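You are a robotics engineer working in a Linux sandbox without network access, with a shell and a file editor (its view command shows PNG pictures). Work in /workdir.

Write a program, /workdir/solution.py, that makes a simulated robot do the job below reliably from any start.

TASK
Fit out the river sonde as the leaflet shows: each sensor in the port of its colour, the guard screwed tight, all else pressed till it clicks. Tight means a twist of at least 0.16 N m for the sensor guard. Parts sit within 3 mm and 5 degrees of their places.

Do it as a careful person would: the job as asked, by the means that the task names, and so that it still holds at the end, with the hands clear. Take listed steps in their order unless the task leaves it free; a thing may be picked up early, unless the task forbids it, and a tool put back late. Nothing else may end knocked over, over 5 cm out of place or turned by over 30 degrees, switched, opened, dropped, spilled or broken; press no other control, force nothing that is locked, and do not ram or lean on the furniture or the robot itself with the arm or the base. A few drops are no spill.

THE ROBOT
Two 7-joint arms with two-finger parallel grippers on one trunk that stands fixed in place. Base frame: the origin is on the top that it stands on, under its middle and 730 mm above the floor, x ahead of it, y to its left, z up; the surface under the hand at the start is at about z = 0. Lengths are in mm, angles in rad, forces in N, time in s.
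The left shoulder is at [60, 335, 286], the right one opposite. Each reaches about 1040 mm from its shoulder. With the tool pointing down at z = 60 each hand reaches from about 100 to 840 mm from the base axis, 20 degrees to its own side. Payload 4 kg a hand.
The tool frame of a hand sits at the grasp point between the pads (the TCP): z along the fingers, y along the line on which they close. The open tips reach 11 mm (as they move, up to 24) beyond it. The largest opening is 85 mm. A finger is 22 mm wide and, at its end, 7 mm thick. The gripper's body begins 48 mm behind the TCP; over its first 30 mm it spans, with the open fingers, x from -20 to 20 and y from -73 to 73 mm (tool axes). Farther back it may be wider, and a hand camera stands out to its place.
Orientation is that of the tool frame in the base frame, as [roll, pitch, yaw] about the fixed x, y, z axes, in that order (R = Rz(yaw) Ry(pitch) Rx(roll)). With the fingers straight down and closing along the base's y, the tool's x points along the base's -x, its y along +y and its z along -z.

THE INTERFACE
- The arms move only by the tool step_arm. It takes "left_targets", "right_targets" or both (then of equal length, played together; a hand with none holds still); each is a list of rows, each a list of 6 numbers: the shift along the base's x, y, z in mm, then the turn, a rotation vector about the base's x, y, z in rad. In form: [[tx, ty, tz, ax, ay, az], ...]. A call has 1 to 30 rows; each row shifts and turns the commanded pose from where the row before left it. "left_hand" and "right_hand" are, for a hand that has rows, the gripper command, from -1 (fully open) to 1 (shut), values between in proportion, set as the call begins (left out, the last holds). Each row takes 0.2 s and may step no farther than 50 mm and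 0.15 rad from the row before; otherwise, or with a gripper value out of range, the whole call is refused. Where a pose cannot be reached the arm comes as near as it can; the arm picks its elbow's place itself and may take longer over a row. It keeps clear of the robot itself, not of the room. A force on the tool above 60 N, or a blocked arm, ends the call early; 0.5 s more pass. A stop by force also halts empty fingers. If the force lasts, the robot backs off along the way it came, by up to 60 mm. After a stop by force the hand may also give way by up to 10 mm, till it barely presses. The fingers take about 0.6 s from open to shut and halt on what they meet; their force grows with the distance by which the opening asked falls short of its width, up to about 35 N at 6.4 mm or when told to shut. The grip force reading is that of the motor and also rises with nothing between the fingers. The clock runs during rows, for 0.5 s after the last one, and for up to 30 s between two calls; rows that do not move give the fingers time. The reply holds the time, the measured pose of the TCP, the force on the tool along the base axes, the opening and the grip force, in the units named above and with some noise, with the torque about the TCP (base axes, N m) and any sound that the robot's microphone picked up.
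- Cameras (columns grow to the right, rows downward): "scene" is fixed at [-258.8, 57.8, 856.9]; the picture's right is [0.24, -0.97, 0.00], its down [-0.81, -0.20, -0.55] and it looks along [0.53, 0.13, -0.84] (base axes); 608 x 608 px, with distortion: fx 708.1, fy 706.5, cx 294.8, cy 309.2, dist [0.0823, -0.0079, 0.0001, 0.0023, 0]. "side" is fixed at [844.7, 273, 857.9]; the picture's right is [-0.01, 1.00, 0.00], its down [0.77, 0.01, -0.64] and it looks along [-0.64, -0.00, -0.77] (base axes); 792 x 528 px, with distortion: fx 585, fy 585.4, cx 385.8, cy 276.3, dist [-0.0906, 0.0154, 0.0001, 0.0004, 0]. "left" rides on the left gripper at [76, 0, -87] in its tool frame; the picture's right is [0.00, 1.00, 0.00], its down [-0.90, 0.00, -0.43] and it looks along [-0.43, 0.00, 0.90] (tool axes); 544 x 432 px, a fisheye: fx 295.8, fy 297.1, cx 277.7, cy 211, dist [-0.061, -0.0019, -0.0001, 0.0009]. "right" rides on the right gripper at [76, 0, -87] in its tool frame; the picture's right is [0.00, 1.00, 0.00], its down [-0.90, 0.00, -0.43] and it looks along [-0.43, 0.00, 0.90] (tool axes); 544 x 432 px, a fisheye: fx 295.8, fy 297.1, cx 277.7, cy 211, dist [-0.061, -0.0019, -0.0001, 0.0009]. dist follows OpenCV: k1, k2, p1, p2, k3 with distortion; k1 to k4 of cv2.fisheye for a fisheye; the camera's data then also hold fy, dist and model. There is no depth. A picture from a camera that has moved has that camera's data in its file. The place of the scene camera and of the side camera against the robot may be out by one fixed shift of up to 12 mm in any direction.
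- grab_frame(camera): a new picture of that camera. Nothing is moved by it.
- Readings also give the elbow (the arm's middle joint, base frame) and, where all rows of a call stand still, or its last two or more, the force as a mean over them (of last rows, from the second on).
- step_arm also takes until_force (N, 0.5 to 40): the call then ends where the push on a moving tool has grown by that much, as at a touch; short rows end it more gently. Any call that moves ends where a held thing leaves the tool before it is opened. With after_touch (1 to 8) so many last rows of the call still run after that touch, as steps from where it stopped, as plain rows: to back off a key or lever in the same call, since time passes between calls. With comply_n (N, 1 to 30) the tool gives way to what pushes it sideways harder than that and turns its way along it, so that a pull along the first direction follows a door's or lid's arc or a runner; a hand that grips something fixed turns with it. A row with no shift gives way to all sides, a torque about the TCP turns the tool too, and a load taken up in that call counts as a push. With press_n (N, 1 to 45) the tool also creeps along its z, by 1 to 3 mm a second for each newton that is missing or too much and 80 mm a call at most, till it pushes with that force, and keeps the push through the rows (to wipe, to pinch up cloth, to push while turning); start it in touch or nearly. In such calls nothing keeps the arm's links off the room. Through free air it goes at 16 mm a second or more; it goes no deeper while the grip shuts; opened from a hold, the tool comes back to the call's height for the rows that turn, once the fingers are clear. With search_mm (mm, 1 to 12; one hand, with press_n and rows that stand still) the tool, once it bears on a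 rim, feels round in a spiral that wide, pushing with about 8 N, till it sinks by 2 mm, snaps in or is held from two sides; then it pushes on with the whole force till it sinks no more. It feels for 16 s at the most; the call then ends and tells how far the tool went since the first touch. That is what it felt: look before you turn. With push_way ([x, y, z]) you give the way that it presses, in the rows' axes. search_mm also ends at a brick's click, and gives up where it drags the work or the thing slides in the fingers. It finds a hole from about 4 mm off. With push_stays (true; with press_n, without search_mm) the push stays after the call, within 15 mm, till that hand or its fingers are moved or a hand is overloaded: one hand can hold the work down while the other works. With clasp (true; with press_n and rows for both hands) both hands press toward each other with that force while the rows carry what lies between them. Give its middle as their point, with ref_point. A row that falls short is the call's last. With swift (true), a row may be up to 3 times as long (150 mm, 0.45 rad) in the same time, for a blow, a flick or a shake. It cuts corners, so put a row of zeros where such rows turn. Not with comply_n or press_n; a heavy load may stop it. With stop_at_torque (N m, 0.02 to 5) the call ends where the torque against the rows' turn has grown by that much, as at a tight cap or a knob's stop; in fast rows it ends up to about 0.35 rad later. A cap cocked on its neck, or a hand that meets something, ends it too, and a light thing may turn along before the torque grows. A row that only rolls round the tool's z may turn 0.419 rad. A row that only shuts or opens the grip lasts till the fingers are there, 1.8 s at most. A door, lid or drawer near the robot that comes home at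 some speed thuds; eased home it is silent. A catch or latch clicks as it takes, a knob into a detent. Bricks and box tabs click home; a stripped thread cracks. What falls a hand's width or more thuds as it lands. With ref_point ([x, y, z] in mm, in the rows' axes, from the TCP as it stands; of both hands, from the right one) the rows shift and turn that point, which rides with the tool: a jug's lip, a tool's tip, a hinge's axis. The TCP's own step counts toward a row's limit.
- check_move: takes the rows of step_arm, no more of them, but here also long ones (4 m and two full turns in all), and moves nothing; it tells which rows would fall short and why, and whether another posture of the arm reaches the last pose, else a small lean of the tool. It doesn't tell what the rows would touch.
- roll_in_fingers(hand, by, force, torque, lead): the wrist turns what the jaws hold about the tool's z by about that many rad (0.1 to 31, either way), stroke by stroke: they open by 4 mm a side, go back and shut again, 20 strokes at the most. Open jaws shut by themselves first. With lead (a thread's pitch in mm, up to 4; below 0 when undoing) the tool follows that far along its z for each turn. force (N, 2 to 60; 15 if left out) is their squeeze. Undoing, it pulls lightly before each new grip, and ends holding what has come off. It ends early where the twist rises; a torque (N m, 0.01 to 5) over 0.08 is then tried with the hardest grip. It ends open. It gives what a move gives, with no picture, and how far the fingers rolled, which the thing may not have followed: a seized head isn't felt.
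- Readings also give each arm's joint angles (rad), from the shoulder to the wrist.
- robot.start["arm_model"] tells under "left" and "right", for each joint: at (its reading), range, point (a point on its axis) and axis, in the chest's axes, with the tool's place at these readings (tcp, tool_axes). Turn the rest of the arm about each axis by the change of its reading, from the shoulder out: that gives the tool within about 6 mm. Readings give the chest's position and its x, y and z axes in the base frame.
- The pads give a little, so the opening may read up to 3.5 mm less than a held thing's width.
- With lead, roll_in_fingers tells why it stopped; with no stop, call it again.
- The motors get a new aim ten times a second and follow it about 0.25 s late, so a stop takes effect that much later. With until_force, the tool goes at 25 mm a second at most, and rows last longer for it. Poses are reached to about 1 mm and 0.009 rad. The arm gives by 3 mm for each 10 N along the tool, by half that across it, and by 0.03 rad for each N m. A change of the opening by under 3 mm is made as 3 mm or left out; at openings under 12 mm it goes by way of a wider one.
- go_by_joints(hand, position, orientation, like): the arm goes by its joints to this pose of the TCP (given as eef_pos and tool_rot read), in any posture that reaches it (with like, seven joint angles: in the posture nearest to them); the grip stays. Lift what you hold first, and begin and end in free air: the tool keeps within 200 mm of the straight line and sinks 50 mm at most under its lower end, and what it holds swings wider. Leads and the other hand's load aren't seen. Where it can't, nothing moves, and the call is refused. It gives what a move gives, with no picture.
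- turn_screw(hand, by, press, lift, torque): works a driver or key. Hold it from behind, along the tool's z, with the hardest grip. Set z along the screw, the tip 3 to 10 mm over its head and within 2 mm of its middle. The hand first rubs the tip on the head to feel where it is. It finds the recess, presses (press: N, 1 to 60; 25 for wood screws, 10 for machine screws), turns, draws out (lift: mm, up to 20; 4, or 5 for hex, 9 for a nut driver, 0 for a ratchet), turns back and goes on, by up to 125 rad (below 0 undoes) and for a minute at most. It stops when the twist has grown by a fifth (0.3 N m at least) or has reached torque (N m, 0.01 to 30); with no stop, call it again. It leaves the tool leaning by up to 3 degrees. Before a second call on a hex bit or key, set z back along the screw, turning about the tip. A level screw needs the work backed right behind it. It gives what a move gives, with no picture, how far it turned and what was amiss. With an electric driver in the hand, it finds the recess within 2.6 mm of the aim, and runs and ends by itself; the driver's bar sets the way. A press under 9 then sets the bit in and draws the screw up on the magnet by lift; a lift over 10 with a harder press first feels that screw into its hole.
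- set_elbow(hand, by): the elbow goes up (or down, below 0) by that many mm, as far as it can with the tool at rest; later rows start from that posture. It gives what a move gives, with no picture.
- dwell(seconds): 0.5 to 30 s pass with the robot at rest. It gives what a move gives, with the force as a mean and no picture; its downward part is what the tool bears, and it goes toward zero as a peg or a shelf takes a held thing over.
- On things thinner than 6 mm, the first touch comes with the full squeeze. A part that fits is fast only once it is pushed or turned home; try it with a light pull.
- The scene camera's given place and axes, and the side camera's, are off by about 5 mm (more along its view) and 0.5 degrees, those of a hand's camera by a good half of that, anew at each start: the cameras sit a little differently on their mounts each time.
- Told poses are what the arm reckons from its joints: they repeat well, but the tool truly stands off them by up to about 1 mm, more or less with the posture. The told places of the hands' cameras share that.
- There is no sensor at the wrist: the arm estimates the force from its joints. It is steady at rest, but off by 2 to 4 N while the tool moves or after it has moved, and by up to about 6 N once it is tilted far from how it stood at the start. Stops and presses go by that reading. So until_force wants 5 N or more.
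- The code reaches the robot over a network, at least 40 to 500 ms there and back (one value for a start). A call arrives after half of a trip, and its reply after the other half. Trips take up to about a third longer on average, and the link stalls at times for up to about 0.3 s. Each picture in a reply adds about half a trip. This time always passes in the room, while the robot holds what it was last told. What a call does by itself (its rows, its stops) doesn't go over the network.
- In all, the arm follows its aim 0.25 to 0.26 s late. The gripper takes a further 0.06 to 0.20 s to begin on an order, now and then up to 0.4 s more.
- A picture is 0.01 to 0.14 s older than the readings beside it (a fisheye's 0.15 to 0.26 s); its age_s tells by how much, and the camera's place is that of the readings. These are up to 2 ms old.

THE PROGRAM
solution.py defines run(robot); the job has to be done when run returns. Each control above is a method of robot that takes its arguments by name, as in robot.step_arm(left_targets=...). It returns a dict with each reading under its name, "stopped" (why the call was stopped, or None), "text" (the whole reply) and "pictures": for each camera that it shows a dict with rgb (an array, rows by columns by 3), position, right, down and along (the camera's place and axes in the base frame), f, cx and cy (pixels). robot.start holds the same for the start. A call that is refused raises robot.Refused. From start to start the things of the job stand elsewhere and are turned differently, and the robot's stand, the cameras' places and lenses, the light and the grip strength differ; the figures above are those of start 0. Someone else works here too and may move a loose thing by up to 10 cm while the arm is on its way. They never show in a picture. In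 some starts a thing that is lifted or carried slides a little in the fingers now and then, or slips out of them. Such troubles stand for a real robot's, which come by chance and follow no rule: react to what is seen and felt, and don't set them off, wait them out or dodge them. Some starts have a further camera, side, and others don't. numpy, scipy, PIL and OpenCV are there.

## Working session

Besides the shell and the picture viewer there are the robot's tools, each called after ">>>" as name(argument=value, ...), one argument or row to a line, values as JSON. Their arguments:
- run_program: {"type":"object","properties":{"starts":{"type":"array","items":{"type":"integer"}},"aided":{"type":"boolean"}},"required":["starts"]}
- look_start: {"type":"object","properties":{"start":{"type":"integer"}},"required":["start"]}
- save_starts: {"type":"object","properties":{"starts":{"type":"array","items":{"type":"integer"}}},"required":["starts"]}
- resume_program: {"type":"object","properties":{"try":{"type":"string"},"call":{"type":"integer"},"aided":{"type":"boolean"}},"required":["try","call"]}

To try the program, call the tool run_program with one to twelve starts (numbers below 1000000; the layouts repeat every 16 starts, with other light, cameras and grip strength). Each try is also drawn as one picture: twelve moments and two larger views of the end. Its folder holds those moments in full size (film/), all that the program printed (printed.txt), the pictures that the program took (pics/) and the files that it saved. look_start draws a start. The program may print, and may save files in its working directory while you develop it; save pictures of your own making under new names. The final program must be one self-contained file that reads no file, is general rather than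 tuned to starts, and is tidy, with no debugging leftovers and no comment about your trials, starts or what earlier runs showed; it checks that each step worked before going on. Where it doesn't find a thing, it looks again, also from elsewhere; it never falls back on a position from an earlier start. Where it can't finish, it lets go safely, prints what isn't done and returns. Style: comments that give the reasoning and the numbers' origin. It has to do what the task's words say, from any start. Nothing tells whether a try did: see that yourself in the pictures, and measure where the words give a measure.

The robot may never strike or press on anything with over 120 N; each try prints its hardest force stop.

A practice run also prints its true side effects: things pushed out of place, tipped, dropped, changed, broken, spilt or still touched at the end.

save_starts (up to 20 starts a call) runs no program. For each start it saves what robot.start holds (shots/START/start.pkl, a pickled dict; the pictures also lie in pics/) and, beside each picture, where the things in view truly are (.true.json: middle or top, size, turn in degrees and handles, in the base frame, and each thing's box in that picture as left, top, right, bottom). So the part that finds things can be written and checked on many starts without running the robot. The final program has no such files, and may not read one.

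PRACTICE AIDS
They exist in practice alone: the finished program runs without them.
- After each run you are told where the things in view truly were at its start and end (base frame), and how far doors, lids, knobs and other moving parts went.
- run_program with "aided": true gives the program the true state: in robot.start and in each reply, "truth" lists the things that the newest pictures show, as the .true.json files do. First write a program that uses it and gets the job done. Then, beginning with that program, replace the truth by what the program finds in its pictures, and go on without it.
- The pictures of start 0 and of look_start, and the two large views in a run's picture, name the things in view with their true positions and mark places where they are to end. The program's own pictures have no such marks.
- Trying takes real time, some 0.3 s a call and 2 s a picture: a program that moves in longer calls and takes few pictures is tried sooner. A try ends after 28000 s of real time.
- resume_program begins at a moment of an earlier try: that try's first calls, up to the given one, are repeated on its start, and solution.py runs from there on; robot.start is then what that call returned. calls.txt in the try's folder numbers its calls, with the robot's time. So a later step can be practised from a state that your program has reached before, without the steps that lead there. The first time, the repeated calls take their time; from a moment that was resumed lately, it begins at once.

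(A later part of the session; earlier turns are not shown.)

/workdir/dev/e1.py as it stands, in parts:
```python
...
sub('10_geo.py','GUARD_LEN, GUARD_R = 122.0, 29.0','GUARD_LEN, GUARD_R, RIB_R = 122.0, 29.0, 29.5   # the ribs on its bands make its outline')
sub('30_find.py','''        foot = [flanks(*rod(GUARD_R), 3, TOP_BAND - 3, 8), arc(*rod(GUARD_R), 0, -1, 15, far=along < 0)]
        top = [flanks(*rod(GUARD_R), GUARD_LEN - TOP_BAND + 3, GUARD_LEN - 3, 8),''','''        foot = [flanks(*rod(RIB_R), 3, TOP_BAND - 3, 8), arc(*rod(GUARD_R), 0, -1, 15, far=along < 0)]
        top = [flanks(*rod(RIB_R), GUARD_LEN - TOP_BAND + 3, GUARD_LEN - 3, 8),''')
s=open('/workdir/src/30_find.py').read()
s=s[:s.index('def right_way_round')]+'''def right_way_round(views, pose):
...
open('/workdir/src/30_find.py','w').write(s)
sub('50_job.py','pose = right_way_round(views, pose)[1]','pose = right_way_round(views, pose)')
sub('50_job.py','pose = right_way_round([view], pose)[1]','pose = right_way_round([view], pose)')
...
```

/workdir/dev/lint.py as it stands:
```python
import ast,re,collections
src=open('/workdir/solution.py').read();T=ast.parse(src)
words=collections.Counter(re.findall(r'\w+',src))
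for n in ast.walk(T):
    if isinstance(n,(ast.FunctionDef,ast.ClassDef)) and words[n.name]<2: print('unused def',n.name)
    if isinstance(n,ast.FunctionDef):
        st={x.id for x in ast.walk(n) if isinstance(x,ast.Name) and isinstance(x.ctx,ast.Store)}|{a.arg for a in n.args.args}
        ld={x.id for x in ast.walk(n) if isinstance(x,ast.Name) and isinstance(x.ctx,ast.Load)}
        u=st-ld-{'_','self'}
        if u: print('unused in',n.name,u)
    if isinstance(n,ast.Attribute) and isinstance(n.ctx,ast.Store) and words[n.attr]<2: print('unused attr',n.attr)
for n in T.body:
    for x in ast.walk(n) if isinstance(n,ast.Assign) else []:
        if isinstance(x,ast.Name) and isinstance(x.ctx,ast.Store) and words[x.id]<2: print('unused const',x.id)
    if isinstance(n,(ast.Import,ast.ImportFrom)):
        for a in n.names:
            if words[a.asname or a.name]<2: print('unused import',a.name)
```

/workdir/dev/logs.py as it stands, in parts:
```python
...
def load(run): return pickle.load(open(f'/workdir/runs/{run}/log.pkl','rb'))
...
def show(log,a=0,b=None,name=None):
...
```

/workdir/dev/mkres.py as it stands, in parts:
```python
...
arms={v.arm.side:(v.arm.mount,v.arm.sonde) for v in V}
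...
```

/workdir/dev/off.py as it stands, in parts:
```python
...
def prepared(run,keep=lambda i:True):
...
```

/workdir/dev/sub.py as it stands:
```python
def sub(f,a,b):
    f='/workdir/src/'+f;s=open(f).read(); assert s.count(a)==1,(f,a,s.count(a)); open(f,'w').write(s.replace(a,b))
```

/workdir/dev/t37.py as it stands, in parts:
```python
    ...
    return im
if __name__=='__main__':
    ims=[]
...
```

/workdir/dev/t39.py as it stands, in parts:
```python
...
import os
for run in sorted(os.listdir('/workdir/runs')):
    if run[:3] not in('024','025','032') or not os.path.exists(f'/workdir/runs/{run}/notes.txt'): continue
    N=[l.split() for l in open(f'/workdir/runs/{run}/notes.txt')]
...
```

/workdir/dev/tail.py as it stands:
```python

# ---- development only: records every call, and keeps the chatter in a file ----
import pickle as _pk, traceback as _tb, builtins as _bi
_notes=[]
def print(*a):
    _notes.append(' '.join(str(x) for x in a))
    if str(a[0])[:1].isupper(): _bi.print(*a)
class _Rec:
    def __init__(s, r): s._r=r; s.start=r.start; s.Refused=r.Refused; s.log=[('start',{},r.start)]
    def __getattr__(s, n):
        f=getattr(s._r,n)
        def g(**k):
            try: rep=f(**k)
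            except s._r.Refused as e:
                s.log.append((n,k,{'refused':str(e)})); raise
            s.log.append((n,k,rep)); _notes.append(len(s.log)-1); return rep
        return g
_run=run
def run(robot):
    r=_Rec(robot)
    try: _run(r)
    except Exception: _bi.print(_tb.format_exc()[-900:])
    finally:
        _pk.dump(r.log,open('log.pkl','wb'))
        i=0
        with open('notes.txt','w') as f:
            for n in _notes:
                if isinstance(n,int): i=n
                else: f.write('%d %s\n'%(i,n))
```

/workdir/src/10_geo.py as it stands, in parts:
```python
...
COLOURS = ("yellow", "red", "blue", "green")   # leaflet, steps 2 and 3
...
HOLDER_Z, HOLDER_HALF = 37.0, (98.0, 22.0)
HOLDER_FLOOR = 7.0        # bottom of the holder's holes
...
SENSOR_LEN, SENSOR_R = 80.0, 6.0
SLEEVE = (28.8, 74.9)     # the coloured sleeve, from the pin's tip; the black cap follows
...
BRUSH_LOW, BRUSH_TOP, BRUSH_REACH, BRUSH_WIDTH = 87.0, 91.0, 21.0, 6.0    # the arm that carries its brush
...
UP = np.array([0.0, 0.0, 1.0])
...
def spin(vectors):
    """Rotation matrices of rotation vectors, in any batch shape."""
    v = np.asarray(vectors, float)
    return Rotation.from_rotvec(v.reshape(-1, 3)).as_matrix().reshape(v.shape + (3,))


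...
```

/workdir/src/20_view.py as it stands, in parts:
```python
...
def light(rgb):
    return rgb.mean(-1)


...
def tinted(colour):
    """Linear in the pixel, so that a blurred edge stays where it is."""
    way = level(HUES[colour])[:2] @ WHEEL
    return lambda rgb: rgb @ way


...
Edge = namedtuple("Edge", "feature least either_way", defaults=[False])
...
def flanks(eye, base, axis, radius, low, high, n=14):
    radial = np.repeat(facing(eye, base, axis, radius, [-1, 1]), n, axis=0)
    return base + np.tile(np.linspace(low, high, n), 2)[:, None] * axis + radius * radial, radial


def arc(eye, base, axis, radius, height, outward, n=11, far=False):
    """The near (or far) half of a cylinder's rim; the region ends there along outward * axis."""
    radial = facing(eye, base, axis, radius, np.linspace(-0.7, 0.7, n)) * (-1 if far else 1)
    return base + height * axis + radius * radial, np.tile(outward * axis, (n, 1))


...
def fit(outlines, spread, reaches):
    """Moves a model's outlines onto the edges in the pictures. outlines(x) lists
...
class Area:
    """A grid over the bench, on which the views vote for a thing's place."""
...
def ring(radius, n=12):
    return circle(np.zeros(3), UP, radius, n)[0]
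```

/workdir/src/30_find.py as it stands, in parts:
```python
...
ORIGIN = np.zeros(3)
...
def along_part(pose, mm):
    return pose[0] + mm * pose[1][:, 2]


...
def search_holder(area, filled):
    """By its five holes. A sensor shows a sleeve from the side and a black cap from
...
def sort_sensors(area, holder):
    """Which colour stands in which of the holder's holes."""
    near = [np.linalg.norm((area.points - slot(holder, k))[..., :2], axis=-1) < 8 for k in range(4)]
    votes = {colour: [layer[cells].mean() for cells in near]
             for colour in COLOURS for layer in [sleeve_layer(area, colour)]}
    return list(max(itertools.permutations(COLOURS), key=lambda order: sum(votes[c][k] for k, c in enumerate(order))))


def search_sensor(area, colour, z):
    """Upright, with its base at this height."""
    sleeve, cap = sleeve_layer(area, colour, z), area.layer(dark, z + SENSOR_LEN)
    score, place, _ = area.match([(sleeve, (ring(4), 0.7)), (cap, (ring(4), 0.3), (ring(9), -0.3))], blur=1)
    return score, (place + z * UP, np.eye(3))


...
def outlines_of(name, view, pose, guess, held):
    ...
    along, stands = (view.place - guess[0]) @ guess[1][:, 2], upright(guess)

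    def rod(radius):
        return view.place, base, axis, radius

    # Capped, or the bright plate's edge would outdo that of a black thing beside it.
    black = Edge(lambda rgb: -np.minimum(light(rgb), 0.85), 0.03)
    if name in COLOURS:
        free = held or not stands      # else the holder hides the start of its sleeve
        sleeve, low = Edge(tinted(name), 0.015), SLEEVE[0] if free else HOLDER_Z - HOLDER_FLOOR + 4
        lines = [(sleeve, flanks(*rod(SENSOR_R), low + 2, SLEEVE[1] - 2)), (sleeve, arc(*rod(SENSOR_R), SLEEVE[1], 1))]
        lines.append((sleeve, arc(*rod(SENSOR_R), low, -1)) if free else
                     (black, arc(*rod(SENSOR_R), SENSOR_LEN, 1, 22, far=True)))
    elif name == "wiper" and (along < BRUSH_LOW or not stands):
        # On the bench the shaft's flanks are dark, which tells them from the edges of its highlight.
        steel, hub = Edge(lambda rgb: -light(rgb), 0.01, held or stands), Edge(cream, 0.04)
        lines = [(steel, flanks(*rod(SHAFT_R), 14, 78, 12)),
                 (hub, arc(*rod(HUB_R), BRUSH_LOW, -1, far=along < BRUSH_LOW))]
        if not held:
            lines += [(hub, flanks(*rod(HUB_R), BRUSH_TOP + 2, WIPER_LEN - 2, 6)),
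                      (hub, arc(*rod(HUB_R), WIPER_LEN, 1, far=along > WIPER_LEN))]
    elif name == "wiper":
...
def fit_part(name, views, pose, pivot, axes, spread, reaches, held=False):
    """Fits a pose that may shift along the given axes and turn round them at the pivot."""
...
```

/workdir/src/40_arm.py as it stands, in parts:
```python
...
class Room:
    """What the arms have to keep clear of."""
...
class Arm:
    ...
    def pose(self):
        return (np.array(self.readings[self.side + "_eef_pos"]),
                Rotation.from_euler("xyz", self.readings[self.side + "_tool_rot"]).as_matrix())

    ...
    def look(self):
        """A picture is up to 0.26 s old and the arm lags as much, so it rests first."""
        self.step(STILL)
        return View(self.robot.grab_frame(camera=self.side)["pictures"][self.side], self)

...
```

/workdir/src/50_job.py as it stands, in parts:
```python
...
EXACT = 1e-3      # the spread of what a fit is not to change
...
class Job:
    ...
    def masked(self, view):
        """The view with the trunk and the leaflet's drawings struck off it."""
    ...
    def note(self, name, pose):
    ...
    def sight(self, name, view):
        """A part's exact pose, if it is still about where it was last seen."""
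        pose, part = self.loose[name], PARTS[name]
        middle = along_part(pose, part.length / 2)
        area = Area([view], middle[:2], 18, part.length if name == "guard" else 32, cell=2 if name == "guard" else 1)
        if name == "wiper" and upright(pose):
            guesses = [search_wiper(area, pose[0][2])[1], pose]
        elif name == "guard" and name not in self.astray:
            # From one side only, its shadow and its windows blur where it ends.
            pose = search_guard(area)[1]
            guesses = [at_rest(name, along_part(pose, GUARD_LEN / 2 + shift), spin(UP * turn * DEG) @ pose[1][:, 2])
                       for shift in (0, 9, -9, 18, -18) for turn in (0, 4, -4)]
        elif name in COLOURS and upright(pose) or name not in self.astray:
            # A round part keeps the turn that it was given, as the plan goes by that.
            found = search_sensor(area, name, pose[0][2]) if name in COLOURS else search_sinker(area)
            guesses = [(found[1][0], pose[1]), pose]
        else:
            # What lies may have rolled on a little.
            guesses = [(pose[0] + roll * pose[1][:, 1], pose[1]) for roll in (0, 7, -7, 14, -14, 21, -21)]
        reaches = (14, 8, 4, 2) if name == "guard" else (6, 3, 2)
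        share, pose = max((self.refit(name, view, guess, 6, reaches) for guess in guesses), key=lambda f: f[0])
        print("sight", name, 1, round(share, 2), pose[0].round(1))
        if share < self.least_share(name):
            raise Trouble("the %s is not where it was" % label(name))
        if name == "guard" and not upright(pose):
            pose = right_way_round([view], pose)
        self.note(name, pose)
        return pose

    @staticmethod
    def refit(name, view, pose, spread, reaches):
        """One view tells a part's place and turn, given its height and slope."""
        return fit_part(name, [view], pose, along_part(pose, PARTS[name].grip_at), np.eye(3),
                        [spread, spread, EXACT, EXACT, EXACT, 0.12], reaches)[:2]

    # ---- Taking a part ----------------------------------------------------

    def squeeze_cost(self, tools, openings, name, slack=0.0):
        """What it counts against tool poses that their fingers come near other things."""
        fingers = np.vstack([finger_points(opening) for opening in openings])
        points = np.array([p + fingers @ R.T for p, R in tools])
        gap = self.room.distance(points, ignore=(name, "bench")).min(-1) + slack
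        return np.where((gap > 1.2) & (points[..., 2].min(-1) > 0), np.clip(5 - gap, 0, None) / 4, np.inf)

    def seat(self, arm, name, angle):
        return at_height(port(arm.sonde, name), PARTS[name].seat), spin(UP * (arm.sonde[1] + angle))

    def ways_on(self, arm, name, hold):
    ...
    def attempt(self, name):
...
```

View /workdir/dev/o.png

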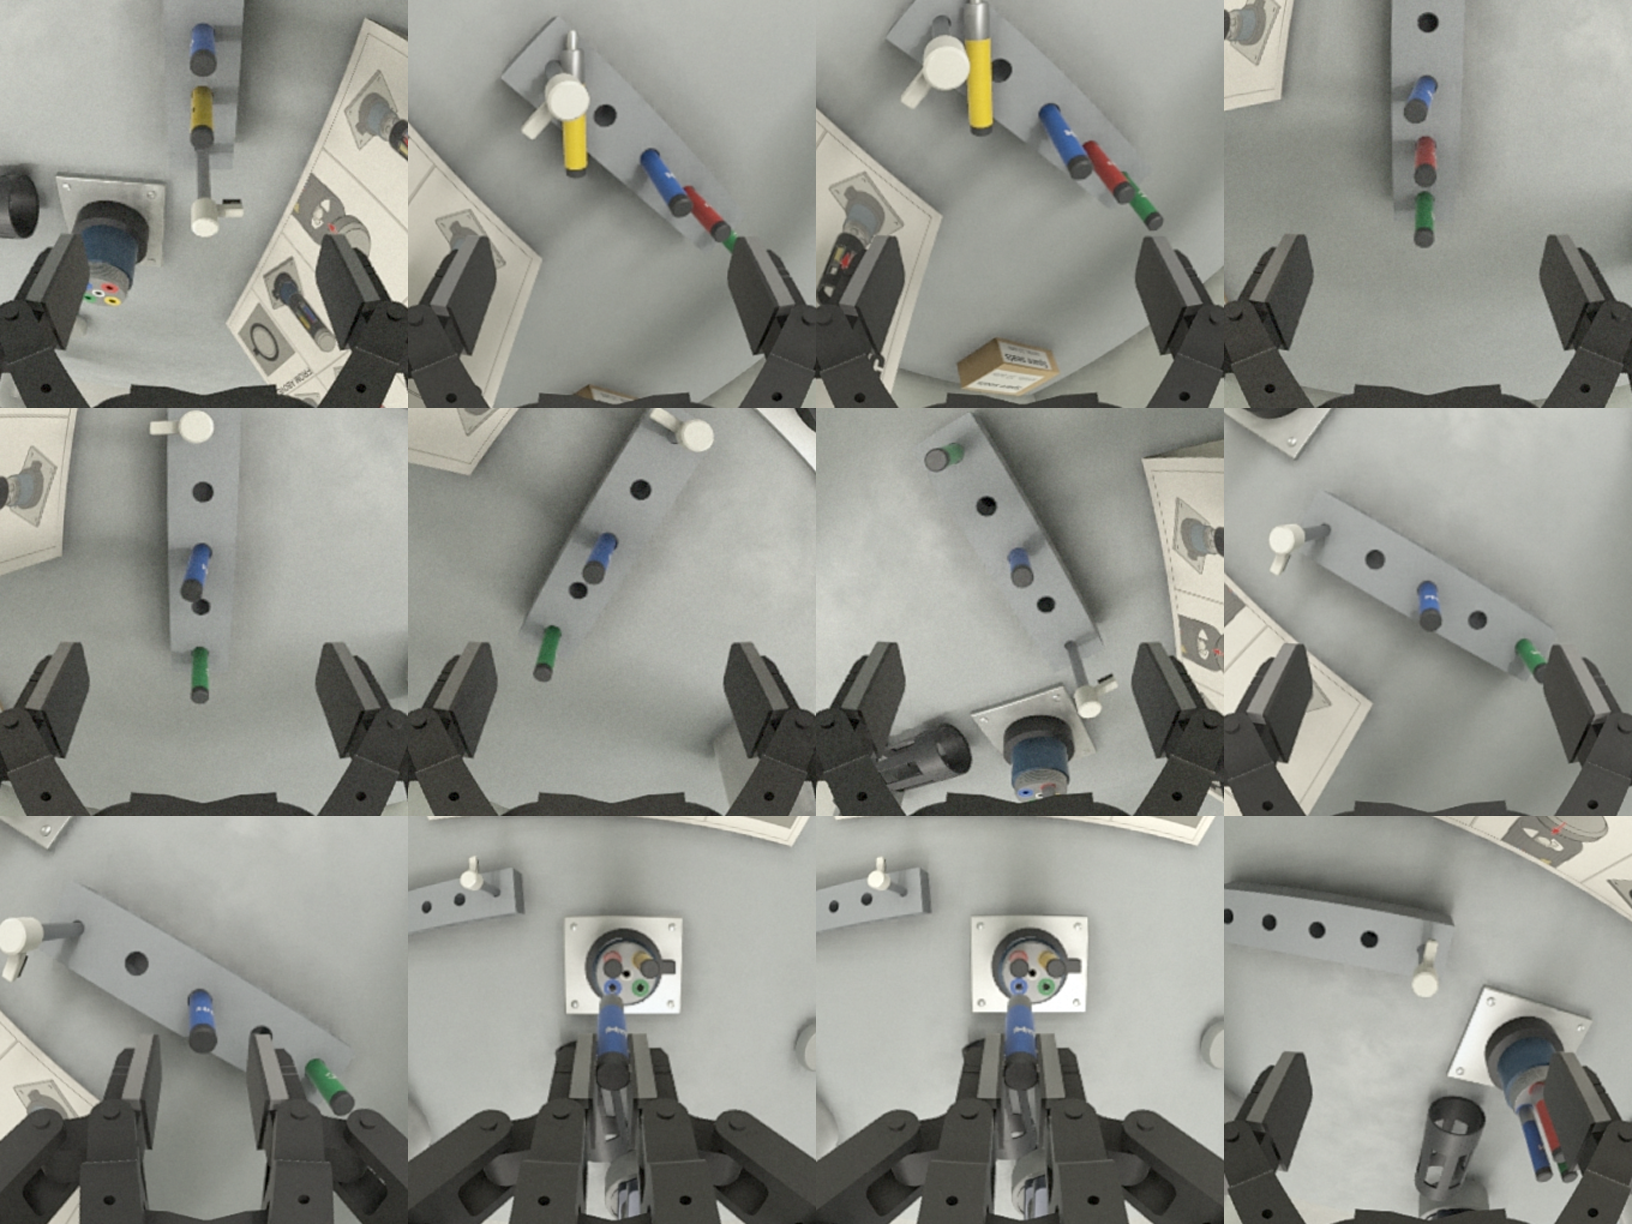

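```bash
cd /workdir/dev; export OMP_NUM_THREADS=1; mkdir -p /tmp/c40; cat > t40.py <<'EOF'
"collects hover and close views of sensors in the holder"
from off import *
import os,pickle,re
from multiprocessing import Pool
def one(run):
    N=[l.split(None,3) for l in open(f'/workdir/runs/{run}/notes.txt')]
    K=[l for l in N if l[1]=='sight' and l[2] in S.COLOURS and re.search(r' 7\. *\]',l[3])]
    C=[int(l[0]) for l in N if l[1]=='close']
    idx=[int(l[0]) for l in K]
    L,V,J=prepared(run,lambda i:i in idx or i in C)
    for v in V[:10]: J.masked(v)
    A=S.Area(V[:10],J.sonde[0][:2],490);h=S.search_holder(A,[True]*5)[1];slots=S.sort_sensors(A,h)+['wiper']
    out=[]
    for l in K:
        v=[v for v in V if v.i==int(l[0])][0];v.rd=None
        c=[u for u in V if u.i==v.i+3]
        for u in c: u.rd=None
        out.append((run,l[2],v,c,(S.slot(h,slots.index(l[2])),S.spin(S.UP*(h[1]+np.pi/2)))))
    pickle.dump(out,open(f'/tmp/c40/{run}.pkl','wb'))
if __name__=='__main__':
    with Pool(2) as p: p.map(one,[r for r in sorted(os.listdir('/workdir/runs')) if r[:3]=='037'],1)
EOF
time python3 t40.py
cat > t41.py <<'EOF'
from off import *
import pickle
from multiprocessing import Pool
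DEG=S.DEG
def outl(name,view,pose,mouth):
    base,axis=pose[0],pose[1][:,2];rod=lambda r:(view.place,base,axis,r)
    black=S.Edge(lambda rgb:-np.minimum(S.light(rgb),0.85),0.03);sl=S.Edge(S.tinted(name),0.015)
    L=[(sl,S.flanks(*rod(6),36,72.9)),(sl,S.arc(*rod(6),74.9,1)),(black,S.arc(*rod(6),80,1,22,far=True))]
    if mouth: L.append((sl,S.arc(*rod(6),mouth,-1)))
    return [(view,e,*o) for e,o in L]
def lean(name,view,pose,mouth):
    res=[]
    pivot=S.along_part(pose,60)
    for t in np.vstack([S.ORIGIN,S.ring(5*DEG,6)]):
        def moved(x):
            T=S.spin(x[3:]);return pivot+x[:3]+T@S.spin(t)@(pose[0]-pivot),T@S.spin(t)@pose[1]
        x,sh=S.fit(lambda x:outl(name,view,moved(x),mouth),[6,6,S.EXACT,4*DEG,4*DEG,S.EXACT],(6,3,2))
        res.append((sh,moved(x)))
    return max(res,key=lambda r:r[0])
def one(f):
    out=[]
    for run,name,v,c,slot in pickle.load(open(f,'rb')):
        A=S.Area([v],S.along_part(slot,40)[:2],18,32,cell=1);g=(S.search_sensor(A,name,7.)[1][0],slot[1])
        s0,p0=max((S.Job.refit(name,v,q,6,(6,3,2)) for q in (g,slot)),key=lambda f:f[0])
        s=f"{run} {name:6s} {s0:.2f}"
        for mouth in (0,29.5):
            sh,p=lean(name,v,p0,mouth);a=p[1][:,2]/DEG
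            s+=f" | {sh:.2f} tilt {a[0]:5.1f} {a[1]:5.1f} mouth {(S.along_part(p,30)-slot[0])[:2].round(1)}"
        out.append(s)
    return '\n'.join(out)
if __name__=='__main__':
    with Pool(2) as p:
        for r in p.imap(one,sorted(glob.glob('/tmp/c40/*'))): print(r,flush=True)
EOF
time python3 t41.py
```

```text
037_start76 yellow 0.92 | 0.92 tilt  -0.2   0.5 mouth [ 0.1 -1. ] | 0.92 tilt  -0.2  -0.0 mouth [-0.  -0.7]
037_start76 red    0.95 | 0.95 tilt   0.2  -1.2 mouth [0.8 0.4] | 0.94 tilt   0.4  -0.2 mouth [ 0.9 -0.2]
037_start76 blue   0.87 | 0.89 tilt  -0.2   2.5 mouth [ 1.7 -2.8] | 0.89 tilt   1.7  -0.1 mouth [ 0.1 -0.7]
037_start76 green  0.90 | 0.93 tilt   3.9  -3.1 mouth [-1.6  2.2] | 0.89 tilt   0.3  -0.3 mouth [1.4 0.1]
037_start77 yellow 0.87 | 0.85 tilt   0.5   1.7 mouth [-3.8  2.3] | 0.89 tilt   0.7   1.0 mouth [-3.7  2.9]
037_start77 red    0.97 | 0.95 tilt  -0.1   1.0 mouth [-1.5  2.1] | 0.94 tilt   0.2   0.6 mouth [-1.6  2.4]
037_start77 blue   0.87 | 0.87 tilt  -0.9   2.7 mouth [-2.5  1.2] | 0.88 tilt  -0.5   1.1 mouth [-2.7  2.5]
037_start77 green  0.80 | 0.82 tilt   4.1  -0.2 mouth [-2.8  2.1] | 0.83 tilt   1.1  -0.8 mouth [-0.3  2.5]
037_start78 yellow 0.85 | 0.85 tilt   0.2  -0.9 mouth [-0.3  3.2] | 0.88 tilt   0.0   0.4 mouth [-0.1  2.1]
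037_start78 red    0.98 | 0.97 tilt  -0.4  -0.9 mouth [-1.   2.3] | 0.97 tilt  -0.1  -0.3 mouth [-1.1  2. ]
037_start78 blue   0.90 | 0.90 tilt  -1.9   2.6 mouth [ 1.  -0.8] | 0.89 tilt   1.0  -0.6 mouth [-1.   1.9]
037_start78 green  0.95 | 0.95 tilt  -0.0  -1.1 mouth [-1.3  2.2] | 0.94 tilt   0.6   0.0 mouth [-1.6  1.6]
037_start79 yellow 0.90 | 0.93 tilt   0.5  -3.9 mouth [-1.5  4.4] | 0.93 tilt  -0.0   0.2 mouth [-1.1  1.2]
037_start79 red    0.93 | 0.93 tilt   0.2  -0.0 mouth [0.2 1.5] | 0.92 tilt  -0.4  -0.1 mouth [0.4 1.6]
037_start79 blue   0.49 | 0.85 tilt   4.6   1.0 mouth [0.6 5.5] | 0.89 tilt   5.0   5.4 mouth [0.2 2. ]
037_start79 blue   0.23 | 0.85 tilt   4.7   3.0 mouth [0.  3.7] | 0.86 tilt   3.4   4.7 mouth [0.8 2.1]
037_start79 blue   0.26 | 0.82 tilt   5.3   3.5 mouth [0.3 3.2] | 0.81 tilt   4.1   4.6 mouth [0.9 2.1]
037_start79 blue   0.56 | 0.84 tilt   6.6   2.4 mouth [-0.1  5. ] | 0.83 tilt   7.7   6.2 mouth [-0.7  1.8]
037_start79 blue   0.49 | 0.79 tilt   6.5   1.6 mouth [0.  5.7] | 0.79 tilt   7.5   6.0 mouth [-0.5  2. ]
037_start79 blue   0.85 | 0.87 tilt   0.0   0.4 mouth [4.4 5.5] | 0.76 tilt   6.4   3.3 mouth [-0.5  2.6]
037_start79 green  0.90 | 0.97 tilt  -3.8  -2.2 mouth [3.7 3.6] | 0.88 tilt   1.4   0.7 mouth [-0.2  1.1]
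037_start80 yellow 0.98 | 0.98 tilt  -0.4  -1.4 mouth [0.6 2.7] | 0.97 tilt   0.1   0.6 mouth [-0.   1.2]
037_start80 red    0.97 | 0.97 tilt  -0.9  -0.1 mouth [1.3 1. ] | 0.97 tilt  -0.4   0.3 mouth [0.9 0.6]
037_start80 blue   0.95 | 0.95 tilt   0.4  -0.1 mouth [0.  0.9] | 0.93 tilt   0.4  -0.4 mouth [0.1 1.1]
037_start80 green  0.87 | 0.89 tilt   3.0  -2.1 mouth [-0.5  1.2] | 0.85 tilt   1.2   0.6 mouth [ 1.2 -0.8]
037_start81 yellow 0.92 | 0.90 tilt  -0.4   1.0 mouth [0.1 1.1] | 0.92 tilt  -0.2   0.7 mouth [0.  1.3]
037_start81 red    0.97 | 0.98 tilt   1.5  -2.6 mouth [-1.7  3.8] | 0.99 tilt   0.3   0.4 mouth [-0.7  1.4]
037_start81 blue   0.93 | 0.93 tilt  -0.6   0.6 mouth [0.  1.1] | 0.92 tilt  -0.4   0.3 mouth [-0.1  1.4]
037_start81 green  0.87 | 0.89 tilt  -0.9  -1.5 mouth [0.8 2.5] | 0.92 tilt   0.3  -1.0 mouth [-0.2  2.1]
037_start82 yellow 1.00 | 1.00 tilt   0.2   0.2 mouth [-1.7  1.1] | 1.00 tilt  -0.2   0.5 mouth [-1.4  0.8]
037_start82 red    0.97 | 0.97 tilt   0.2  -2.3 mouth [-0.3  3.1] | 0.92 tilt  -1.1   0.6 mouth [0.4 0.7]
037_start82 blue   0.84 | 0.87 tilt  -1.8   1.2 mouth [0.1 0.2] | 0.86 tilt  -0.3   0.8 mouth [-0.7  0.8]
037_start82 green  0.85 | 0.84 tilt   4.9   3.8 mouth [-3.5 -1.6] | 0.82 tilt   0.1   1.6 mouth [0.5 0.1]
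037_start83 yellow 0.92 | 0.95 tilt   0.9  -2.5 mouth [-1.1  2.9] | 0.93 tilt   0.0   0.7 mouth [-0.1  0.3]
037_start83 red    0.97 | 0.97 tilt   2.0  -2.1 mouth [-1.3  2.7] | 0.94 tilt  -0.1   0.4 mouth [0.2 0.5]
037_start83 blue   0.93 | 0.97 tilt  -1.3   2.4 mouth [ 0.7 -0.5] | 0.92 tilt   0.5  -0.9 mouth [-0.7  2.3]
037_start83 green  0.74 | 0.84 tilt   8.6  -0.5 mouth [-6.7  1.8] | 0.83 tilt   2.0   0.5 mouth [-1.1  1.1]
037_start84 yellow 0.97 | 1.00 tilt   0.4  -0.1 mouth [-1.4  2.5] | 0.93 tilt   1.6   0.7 mouth [-1.9  1.7]
037_start84 red    0.95 | 0.90 tilt   1.2   3.2 mouth [-0.9 -1.1] | 0.92 tilt   0.1   0.7 mouth [0.1 0.9]
037_start84 blue   0.89 | 0.87 tilt  -0.1   1.0 mouth [-0.6  1.4] | 0.90 tilt   0.5   0.9 mouth [-0.7  1.4]
037_start84 green  0.85 | 0.84 tilt  -2.3  -0.1 mouth [2.7 0.8] | 0.85 tilt  -0.3  -0.0 mouth [1.1 0.7]
037_start85 yellow 0.89 | 0.92 tilt  -0.7   1.4 mouth [-4.3  1.7] | 0.89 tilt  -0.2   1.0 mouth [-4.5  2.1]
037_start85 red    0.98 | 0.98 tilt   1.4  -1.2 mouth [-1.1  2.5] | 0.96 tilt   1.1  -0.5 mouth [-0.9  2. ]
037_start85 blue   0.93 | 0.89 tilt   3.8   4.6 mouth [-5.6 -0.7] | 0.93 tilt   0.2   1.6 mouth [-2.6  1.7]
037_start85 green  0.82 | 0.84 tilt  -0.3  -1.0 mouth [0.4 2.6] | 0.85 tilt  -0.1   0.1 mouth [0.6 1.6]
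037_start86 yellow 0.97 | 0.97 tilt  -1.0  -0.5 mouth [2.4 1.4] | 0.96 tilt   0.2  -0.0 mouth [1.5 1. ]
037_start86 red    0.95 | 0.95 tilt  -1.6   0.3 mouth [ 3.3 -0.4] | 0.92 tilt   0.2   0.5 mouth [ 1.9 -0.8]
037_start86 blue   0.93 | 0.95 tilt  -2.2  -2.9 mouth [3.9 2.5] | 0.94 tilt  -0.0   0.3 mouth [1.8 0.4]
037_start86 green  0.89 | 0.85 tilt   3.2  -1.5 mouth [-0.4 -0.4] | 0.88 tilt   0.2  -0.8 mouth [ 2.1 -0.8]
037_start87 yellow 0.98 | 1.00 tilt  -1.4   2.4 mouth [ 1.4 -2.3] | 0.97 tilt  -0.1   0.6 mouth [ 0.5 -0.6]
037_start87 red    0.97 | 0.95 tilt   0.0   2.5 mouth [ 3.2 -1.2] | 0.93 tilt   0.7   0.7 mouth [2.7 0.3]
037_start87 blue   0.95 | 0.95 tilt  -1.6   1.3 mouth [ 2.3 -1. ] | 0.93 tilt  -0.5   0.0 mouth [1.4 0. ]
037_start87 green  0.92 | 0.90 tilt  -1.2  -1.2 mouth [5.1 2.1] | 0.86 tilt  -0.5   1.4 mouth [4.1 0.9]
real	1m39.445s
user	3m1.644s
sys	0m3.342s

real	1m11.787s
user	2m8.254s
sys	0m0.313s
```

```bash
cd /workdir/dev && export OMP_NUM_THREADS=1 && python3 - <<'EOF'
from sub import sub
sub('30_find.py','''        free = held or not stands      # else the holder hides the start of its sleeve
        sleeve, low = Edge(tinted(name), 0.015), SLEEVE[0] if free else HOLDER_Z - HOLDER_FLOOR + 4
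        lines = [(sleeve, flanks(*rod(SENSOR_R), low + 2, SLEEVE[1] - 2)), (sleeve, arc(*rod(SENSOR_R), SLEEVE[1], 1))]
        lines.append((sleeve, arc(*rod(SENSOR_R), low, -1)) if free else
                     (black, arc(*rod(SENSOR_R), SENSOR_LEN, 1, 22, far=True)))
''','''        free = held or not stands      # else its sleeve starts 1 mm down a dark hole, and its cap shows well
        sleeve, low = Edge(tinted(name), 0.015), SLEEVE[0] if free else HOLDER_Z - HOLDER_FLOOR - 0.5
        lines = [(sleeve, flanks(*rod(SENSOR_R), low + (2 if free else 6.5), SLEEVE[1] - 2)),
                 (sleeve, arc(*rod(SENSOR_R), SLEEVE[1], 1)), (sleeve, arc(*rod(SENSOR_R), low, -1))]
        if not free:
            lines.append((black, arc(*rod(SENSOR_R), SENSOR_LEN, 1, 22, far=True)))
''')
f='50_job.py'
sub(f,'''        print("sight", name, 1, round(share, 2), pose[0].round(1))
''','''        if name in COLOURS and name not in self.astray:
            share, pose = self.askew(name, view, pose) or (share, pose)
        print("sight", name, 1, round(share, 2), pose[0].round(1), (pose[1][:2, 2] / DEG).round(1))
''')
sub(f,'''    # ---- Taking a part ---''','''    @staticmethod
    def askew(name, view, pose):
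        """The fit of a sensor that a knock has left leaning in the holder, by 8 degrees at most; else None.
        Both ends of its sleeve are at known heights, so one view tells that to 2 degrees."""
        pivot, spread = along_part(pose, 60), [6, 6, EXACT, 4 * DEG, 4 * DEG, EXACT]
        share, pose, _ = max((fit_part(name, [view], (pivot + tilt @ (pose[0] - pivot), tilt @ pose[1]), pivot,
                                       np.eye(3), spread, (6, 3, 2))
                              for tilt in spin(np.vstack([ORIGIN, ring(5 * DEG, 6)]))), key=lambda f: f[0])
        return (share, pose) if share > 0.65 and 4 * DEG < np.arccos(min(pose[1][2, 2], 1)) < 12 * DEG else None

    # ---- Taking a part ---''')
EOF
./build.sh dev/tail.py
cat > t42.py <<'EOF'
from off import *
import pickle
from multiprocessing import Pool
def one(f):
    out=[]
    for run,name,v,c,slot in pickle.load(open(f,'rb')):
        J=S.Job.__new__(S.Job);J.loose={name:slot};J.astray=set();J.giver=None;J.placed=[];J.last_seen={};J.room=S.Room();N=[];S.print=lambda *a:N.append(a)
        try: p=J.sight(name,v)
        except S.Trouble as t: out.append(f"{run} {name} FAIL {N}");continue
        s=''
        if c:
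            sh,q=J.refit(name,c[0],p,2,(4,3,2));s=f"close {sh:.2f} {(q[0]-p[0])[:2].round(1)}"
        out.append(f"{run[-2:]} {name[:3]} {N[0][3]:.2f} {N[0][5] if N[0][5].any() else ''} {s}")
    return ' | '.join(out)
if __name__=='__main__':
    with Pool(2) as p:
        for r in p.imap(one,sorted(glob.glob('/tmp/c40/*'))): print(r,flush=True)
EOF
python3 t42.py; grep -h "close \(yellow\|red\|blue\|green\)" ../runs/037_start7[678]/notes.txt | awk '{printf "%s %s; ",$3,$5}'
```

```text
76 yel 0.90  close 0.89 [-0.   0.3] | 76 red 0.96  close 0.79 [0.3 0.3] | 76 blu 0.82  close 0.76 [-0.4  0.3] | 76 gre 0.88  close 0.82 [ 0.2 -0. ]
77 yel 0.82  close 0.78 [-0.2  0.5] | 77 red 0.93  close 0.64 [-0.3 -0.2] | 77 blu 0.82  close 0.89 [ 0.1 -0. ] | 77 gre 0.78  close 0.67 [-0.1  0.4]
78 yel 0.88  close 0.88 [-0.4  0.2] | 78 red 0.99  close 0.93 [ 0.  -0.2] | 78 blu 0.92  close 0.86 [-0.1  0.2] | 78 gre 0.94  close 0.94 [ 0.1 -0.4]
79 yel 0.92  close 0.88 [0.2 0. ] | 79 red 0.92  close 0.85 [-0.1 -0.2] | 79 blu 0.89 [5.  5.4]  | 79 blu 0.94 [5.8 5.4]  | 79 blu 0.83 [5.  4.9]  | 79 blu 0.83 [7.7 6.2]  | 79 blu 0.79 [7.5 6. ]  | 79 blu 0.76 [6.4 3.4] close 0.65 [ 0.3 -0.2] | 79 gre 0.78  close 0.72 [0.1 0.1]
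80 yel 0.99  close 0.90 [-0.1 -0.1] | 80 red 0.97  close 0.68 [ 0.  -0.3] | 80 blu 0.94  close 0.83 [0.3 0.1] | 80 gre 0.86  close 0.86 [-0.4  0.3]
81 yel 0.86  close 0.86 [-0.2  0.3] | 81 red 0.97  close 0.83 [0.1 0.2] | 81 blu 0.90  close 0.74 [ 0.1 -0. ] | 81 gre 0.88  close 0.96 [-0.1 -0.2]
82 yel 1.00  close 0.86 [0.  0.1] | 82 red 0.99  close 0.97 [-0.1 -0. ] | 82 blu 0.81  close 0.76 [-0.1 -0.3] | 82 gre 0.89  close 0.74 [0.  0.5]
83 yel 0.93  close 0.83 [0.1 0.4] | 83 red 0.96  close 0.79 [-0.   0.2] | 83 blu 0.85  close 0.74 [-0.4  0.2] | 83 gre 0.62  close 0.53 [-0.2  0.2]
84 yel 0.90  close 0.92 [ 0.  -0.3] | 84 red 0.89  close 0.68 [-0.2 -0. ] | 84 blu 0.89  close 0.81 [-0.2 -0.2] | 84 gre 0.85  close 0.88 [-0.5 -0.3]
85 yel 0.88  close 1.00 [ 0.  -0.3] | 85 red 0.93  close 0.78 [ 0.5 -0.6] | 85 blu 0.83  close 0.85 [-0.1  0.3] | 85 gre 0.85  close 0.83 [-0.3  0.1]
86 yel 0.96  close 0.78 [-0.1  0.2] | 86 red 0.92  close 0.68 [-0.2  0.4] | 86 blu 0.93  close 0.88 [-0.1 -0. ] | 86 gre 0.88  close 0.89 [-0.1  0.2]
87 yel 0.94  close 0.72 [-0.4  0.5] | 87 red 0.93  close 0.81 [-0.7  0.2] | 87 blu 0.93  close 0.89 [-0.4  0.5] | 87 gre 0.92  close 0.90 [-0.4 -0.2]
yellow 0.9; red 0.77; blue 0.79; green 0.9; yellow 0.92; red 0.64; blue 0.89; green 0.77; yellow 0.98; red 0.93; blue 0.85; green 1.0; 
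```

```bash
cd /workdir/dev && export OMP_NUM_THREADS=1 && python3 - <<'EOF'
from sub import sub
from e2 import between
s=open('/workdir/src/30_find.py').read()
a=s.index('        free = held or not stands ');b=s.index('    elif name == "wiper" and (along < BRUSH_LOW')
s=s[:a]+'''        free = held or not stands      # else its sleeve starts down in the holder's hole
        sleeve, low = Edge(tinted(name), 0.015), SLEEVE[0] if free else HOLDER_Z - HOLDER_FLOOR + 4
        lines = [(sleeve, flanks(*rod(SENSOR_R), low + 2, SLEEVE[1] - 2)), (sleeve, arc(*rod(SENSOR_R), SLEEVE[1], 1))]
        if not free:
            lines.append((black, arc(*rod(SENSOR_R), SENSOR_LEN, 1, 22, far=True)))
        if free or guess[1][2, 2] < np.cos(2 * DEG):      # it is faint there, but nothing else tells a lean
            lines.append((sleeve, arc(*rod(SENSOR_R), SLEEVE[0], -1)))
'''+s[b:]
open('/workdir/src/30_find.py','w').write(s)
sub('50_job.py','''        share, pose, _ = max((fit_part(name, [view], (pivot + tilt @ (pose[0] - pivot), tilt @ pose[1]), pivot,
                                       np.eye(3), spread, (6, 3, 2))
                              for tilt in spin(np.vstack([ORIGIN, ring(5 * DEG, 6)]))), key=lambda f: f[0])
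''','''        guesses = [(pivot + tilt @ (pose[0] - pivot), tilt @ pose[1]) for tilt in spin(ring(3 * DEG, 6))]
        share, pose, _ = max((fit_part(name, [view], guess, pivot, np.eye(3), spread, (6, 3, 2)) for guess in guesses),
                             key=lambda f: f[0])
''')
EOF
./build.sh dev/tail.py; sed -i 's/except S.Trouble as t: out/except S.Trouble as t: out/' t42.py; python3 t42.py
cat > t43.py <<'EOF'
from off import *
import pickle
from multiprocessing import Pool
def one(f):
    out=[]
    for run,name,v,c,slot in pickle.load(open(f,'rb')):
        A=S.Area([v],S.along_part(slot,40)[:2],18,32,cell=1);g=(S.search_sensor(A,name,7.)[1][0],slot[1])
        s0,pose=max((S.Job.refit(name,v,q,6,(6,3,2)) for q in (g,slot)),key=lambda f:f[0])
        pivot,spread=S.along_part(pose,60),[6,6,S.EXACT,4*S.DEG,4*S.DEG,S.EXACT]
        sh,p,_=max((S.fit_part(name,[v],(pivot+t@(pose[0]-pivot),t@pose[1]),pivot,np.eye(3),spread,(6,3,2)) for t in S.spin(S.ring(3*S.DEG,6))),key=lambda f:f[0])
        out.append(round(float(np.arccos(min(p[1][2,2],1))/S.DEG),1))
    return out
if __name__=='__main__':
    with Pool(2) as p: print(sorted(sum(p.map(one,sorted(glob.glob('/tmp/c40/*'))),[])))
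EOF
python3 t43.py
```

```text
76 yel 0.92  close 0.90 [-0.1  0.3] | 76 red 0.95  close 0.77 [0.5 0. ] | 76 blu 0.87  close 0.79 [-0.4  0.3] | 76 gre 0.90  close 0.89 [ 0.3 -0.1]
77 yel 0.87  close 0.92 [-0.2  0.4] | 77 red 0.97  close 0.64 [-0.3 -0.2] | 77 blu 0.87  close 0.89 [0.1 0.1] | 77 gre 0.80  close 0.77 [-0.1  0.4]
78 yel 0.85  close 0.98 [-0.3 -0. ] | 78 red 0.98  close 0.93 [ 0.  -0.2] | 78 blu 0.90  close 0.85 [-0.1  0.1] | 78 gre 0.95  close 1.00 [ 0.1 -0.5]
79 yel 0.90  close 0.98 [0.2 0. ] | 79 red 0.93  close 0.87 [-0.1 -0.3] | 79 blu 0.86 [4.5 5.3]  | 79 blu 0.83 [3.3 4.3]  | 79 blu 0.78 [3.8 4. ]  | 79 blu 0.78 [3.9 7.3]  | 79 blu 0.69 [3.7 6.7]  | 79 blu 0.83 [3.9 6.2] close 0.81 [-0.  0.] | 79 gre 0.90  close 0.80 [0.1 0.1]
80 yel 0.98  close 0.90 [-0.1 -0. ] | 80 red 0.97  close 0.67 [ 0.1 -0.3] | 80 blu 0.95  close 0.87 [0.3 0.1] | 80 gre 0.87  close 0.89 [-0.3  0.3]
81 yel 0.92  close 0.95 [-0.2  0.2] | 81 red 0.97  close 0.85 [0.1 0.2] | 81 blu 0.93  close 0.74 [0.  0.1] | 81 gre 0.87  close 0.95 [-0.1 -0.2]
82 yel 1.00  close 1.00 [0.1 0.1] | 82 red 0.97  close 0.92 [-0.1  0. ] | 82 blu 0.84  close 0.72 [-0.2 -0.1] | 82 gre 0.85  close 0.77 [0.  0.6]
83 yel 0.92  close 0.92 [0.1 0.3] | 83 red 0.97  close 0.77 [-0.1  0.3] | 83 blu 0.93  close 0.77 [-0.3  0.1] | 83 gre 0.74  close 0.67 [-0.2 -0.3]
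84 yel 0.97  close 0.87 [ 0.1 -0.2] | 84 red 0.95  close 0.69 [-0.1  0. ] | 84 blu 0.89  close 0.85 [-0.2 -0.2] | 84 gre 0.85  close 0.89 [-0.5 -0.3]
85 yel 0.89  close 0.92 [ 0.  -0.3] | 85 red 0.98  close 0.87 [ 0.5 -0.6] | 85 blu 0.93  close 0.87 [-0.1  0.3] | 85 gre 0.82  close 0.90 [-0.3  0.1]
86 yel 0.97  close 0.89 [-0.1  0.2] | 86 red 0.95  close 0.67 [-0.1  0.5] | 86 blu 0.93  close 0.87 [-0.1 -0. ] | 86 gre 0.89  close 0.92 [-0.1  0.2]
87 yel 0.98  close 0.84 [-0.3  0.4] | 87 red 0.97  close 0.85 [-0.7  0.2] | 87 blu 0.95  close 0.90 [-0.4  0.5] | 87 gre 0.92  close 0.87 [-0.4 -0.2]
[0.3, 0.4, 0.4, 0.5, 0.5, 0.5, 0.5, 0.5, 0.6, 0.7, 0.7, 0.9, 0.9, 0.9, 0.9, 0.9, 0.9, 1.0, 1.0, 1.0, 1.0, 1.1, 1.1, 1.1, 1.2, 1.2, 1.3, 1.3, 1.3, 1.4, 1.4, 1.5, 1.5, 1.5, 1.5, 1.6, 1.6, 1.6, 1.7, 1.8, 1.8, 2.0, 2.2, 2.3, 2.3, 2.3, 2.5, 5.4, 5.5, 7.0, 7.4, 7.7, 8.3]
```

```bash
cd /workdir/dev && export OMP_NUM_THREADS=1 && python3 - <<'EOF'
from sub import sub
f='50_job.py'
sub(f,'''            share, pose = self.askew(name, view, pose) or (share, pose)
''','''            # One that has had a knock may lean by up to 8 degrees in the holder.
            vouched, leaning = self.fit_leaning(name, view, pose)
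            slant = np.linalg.norm(leaning[1][:2, 2])
            if vouched > 0.65 and slant < 12 * DEG and (slant > 4 * DEG or share < 0.65):
                share, pose = vouched, leaning
''')
s=open('/workdir/src/50_job.py').read()
a=s.index('    def askew(');b=s.index('    # ---- Taking a part')
s=s[:a]+'''    def fit_leaning(name, view, pose):
        """Both ends of a standing sensor's sleeve are at known heights, so one view tells its lean to 2.5 degrees."""
        pivot, spread = along_part(pose, 60), [6, 6, EXACT, 4 * DEG, 4 * DEG, EXACT]
        guesses = [(pivot + tilt @ (pose[0] - pivot), tilt @ pose[1]) for tilt in spin(ring(3 * DEG, 6))]
        return max((fit_part(name, [view], guess, pivot, np.eye(3), spread, (6, 3, 2))[:2] for guess in guesses),
                   key=lambda f: f[0])

'''+s[b:]
open('/workdir/src/50_job.py','w').write(s)
EOF
./build.sh dev/tail.py; python3 t42.py | grep "^79"; python3 -c "
from logs import *
show(load('037_start79'),233,241)"
cat > /tmp/body.py <<'EOF'
def body(job,name):
    job.arms[1].parked=True
    job.astray.discard(name);job.note(name,(slot(job.holder,job.slots.index(name)),spin(UP*(job.holder[1]+np.pi/2))))
    job.views=[job.masked(job.arm.look())]
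    job.attempt(name)
    print("Done",job.done)
EOF
python3 mkres.py 037_start79 blue /tmp/body.py
```

```text
79 yel 0.90  close 0.98 [0.2 0. ] | 79 red 0.93  close 0.87 [-0.1 -0.3] | 79 blu 0.86 [4.5 5.3]  | 79 blu 0.83 [3.3 4.3]  | 79 blu 0.78 [3.8 4. ]  | 79 blu 0.78 [3.9 7.3]  | 79 blu 0.69 [3.7 6.7]  | 79 blu 0.83 [3.9 6.2] close 0.81 [-0.  0.] | 79 gre 0.90  close 0.80 [0.1 0.1]
233 r (30, [0.0, 0.0, -29.4]) {'until_force': 5.5} -> (467.5, [281.0, 41.2, 155.6], 'F', [-0.7, 0.4, 5.8], 'w', 12.0)  stopped in row 18 (right hand): the force on the tool changed by as mu 
234 r (16, [0.0, 0.0, -15.1]) {'until_force': 22} -> (471.1, [281.1, 41.3, 154.6], 'F', [-0.8, 0.0, 4.8], 'w', 12.0) snap stopped in row 15 (right hand): the force on the tool changed by as mu 
235 r (3, [0.0, 0.0, 0.0]) {'right_hand': 0.44} -> (472.4, [281.1, 41.3, 154.5], 'F', [-1.1, 0.2, 4.2], 'w', 23.7)   
236 r (2, [-0.1, 0.1, 70.0])  -> (473.6, [280.8, 40.9, 225.0], 'F', [0.4, -0.5, -2.0], 'w', 23.7)   
238 r (6, [57.0, 188.8, -56.6]) {'right_hand': -1.0} -> (479.4, [337.2, 230.3, 167.7], 'F', [-1.5, -1.1, 0.8], 'w', 85.3)   
239 r (1, [0.0, 0.0, 0.0])  -> (480.2, [337.3, 230.0, 167.9], 'F', [-1.5, -1.1, 1.0], 'w', 85.3)   
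240 look right
```

>>> resume_program(
  try="037_start79",
  call=236,
)

```text
start 79: the program ran to its end; ended at 530 s after 32 calls; force stops 0; side effects: none; picture: runs/038_start79/film.png
truly, at the start (base frame, mm): pH sensor middle [337.0, 231.0, 47.0], turned -85.0 degrees; conductivity sensor middle [330.0, 311.0, 47.0], turned -85.0 degrees; optical sensor middle [341.0, 191.0, 47.0], turned -85.0 degrees; turbidity sensor middle [334.0, 271.0, 47.0], turned -85.0 degrees; sensor wiper middle [353.0, 152.0, 58.0], turned -85.0 degrees; sensor guard middle [133.0, 59.0, 29.0], turned 10.0 degrees; steel sinker middle [178.0, -205.0, 13.0], turned 77.0 degrees; sonde leaflet middle [525.0, 37.0, 133.0], turned -95.0 degrees; sensor holder middle [337.0, 231.0, 19.0], turned -85.0 degrees; seal packet middle [590.0, 490.0, 20.0], turned -86.0 degrees
truly, at the end (base frame, mm): pH sensor middle [259.0, 41.0, 113.0], turned 162.0 degrees; conductivity sensor middle [330.0, 310.0, 47.0], turned -85.0 degrees; optical sensor middle [281.0, 19.0, 113.0], turned -42.0 degrees; turbidity sensor middle [281.0, 41.0, 113.0], turned -91.0 degrees; sensor wiper middle [353.0, 151.0, 58.0], turned -84.0 degrees; sensor guard middle [133.0, 59.0, 29.0], turned 10.0 degrees; steel sinker middle [178.0, -205.0, 13.0], turned 77.0 degrees; sensor holder middle [337.0, 230.0, 19.0], turned -85.0 degrees; sonde leaflet middle [525.0, 37.0, 133.0], turned -95.0 degrees
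Done ['yellow', 'red', 'blue']
```

```bash
cd /workdir; cat runs/038_start79/notes.txt; cd dev; export OMP_NUM_THREADS=1; ./final.sh; python3 lint.py; cat final.sh; grep -n "print(" ../solution.py; wc ../solution.py; awk 'length>120' ../solution.py | wc -l; cat tail.py
```

```text
7 sight blue 1 0.86 [335.9 229.5   7.4] [4.6 5.2]
11 sight blue 1 0.92 [335.  229.5   7.5] [5.7 5.1]
14 close blue right 0.74 True 0.1 12.0
25 hold blue 0.63 [-1.3  0.  -0.6] [-0.  1.  0.]
29 touch blue 2.1 [0. 0.] False
30 push blue 0.8 True
32 Done ['yellow', 'red', 'blue']
#!/bin/bash
# the finished program: the parts without their development prints
cd /workdir; cat src/*.py | grep -v -E '^\s*print\("[a-z]' > solution.py; python3 -m py_compile solution.py
2055:                print("Trouble:", trouble)
2087:        print("Stopped:", trouble)
2089:    print("Not fitted: " + ", ".join(left) if left else "The sonde is fitted out.")
  2089  14640 110791 ../solution.py
0

# ---- development only: records every call, and keeps the chatter in a file ----
import pickle as _pk, traceback as _tb, builtins as _bi
_notes=[]
def print(*a):
    _notes.append(' '.join(str(x) for x in a))
    if str(a[0])[:1].isupper(): _bi.print(*a)
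class _Rec:
    def __init__(s, r): s._r=r; s.start=r.start; s.Refused=r.Refused; s.log=[('start',{},r.start)]
    def __getattr__(s, n):
        f=getattr(s._r,n)
        def g(**k):
            try: rep=f(**k)
            except s._r.Refused as e:
                s.log.append((n,k,{'refused':str(e)})); raise
            s.log.append((n,k,rep)); _notes.append(len(s.log)-1); return rep
        return g
_run=run
def run(robot):
    r=_Rec(robot)
    try: _run(r)
    except Exception: _bi.print(_tb.format_exc()[-900:])
    finally:
        _pk.dump(r.log,open('log.pkl','wb'))
        i=0
        with open('notes.txt','w') as f:
            for n in _notes:
                if isinstance(n,int): i=n
                else: f.write('%d %s\n'%(i,n))
```

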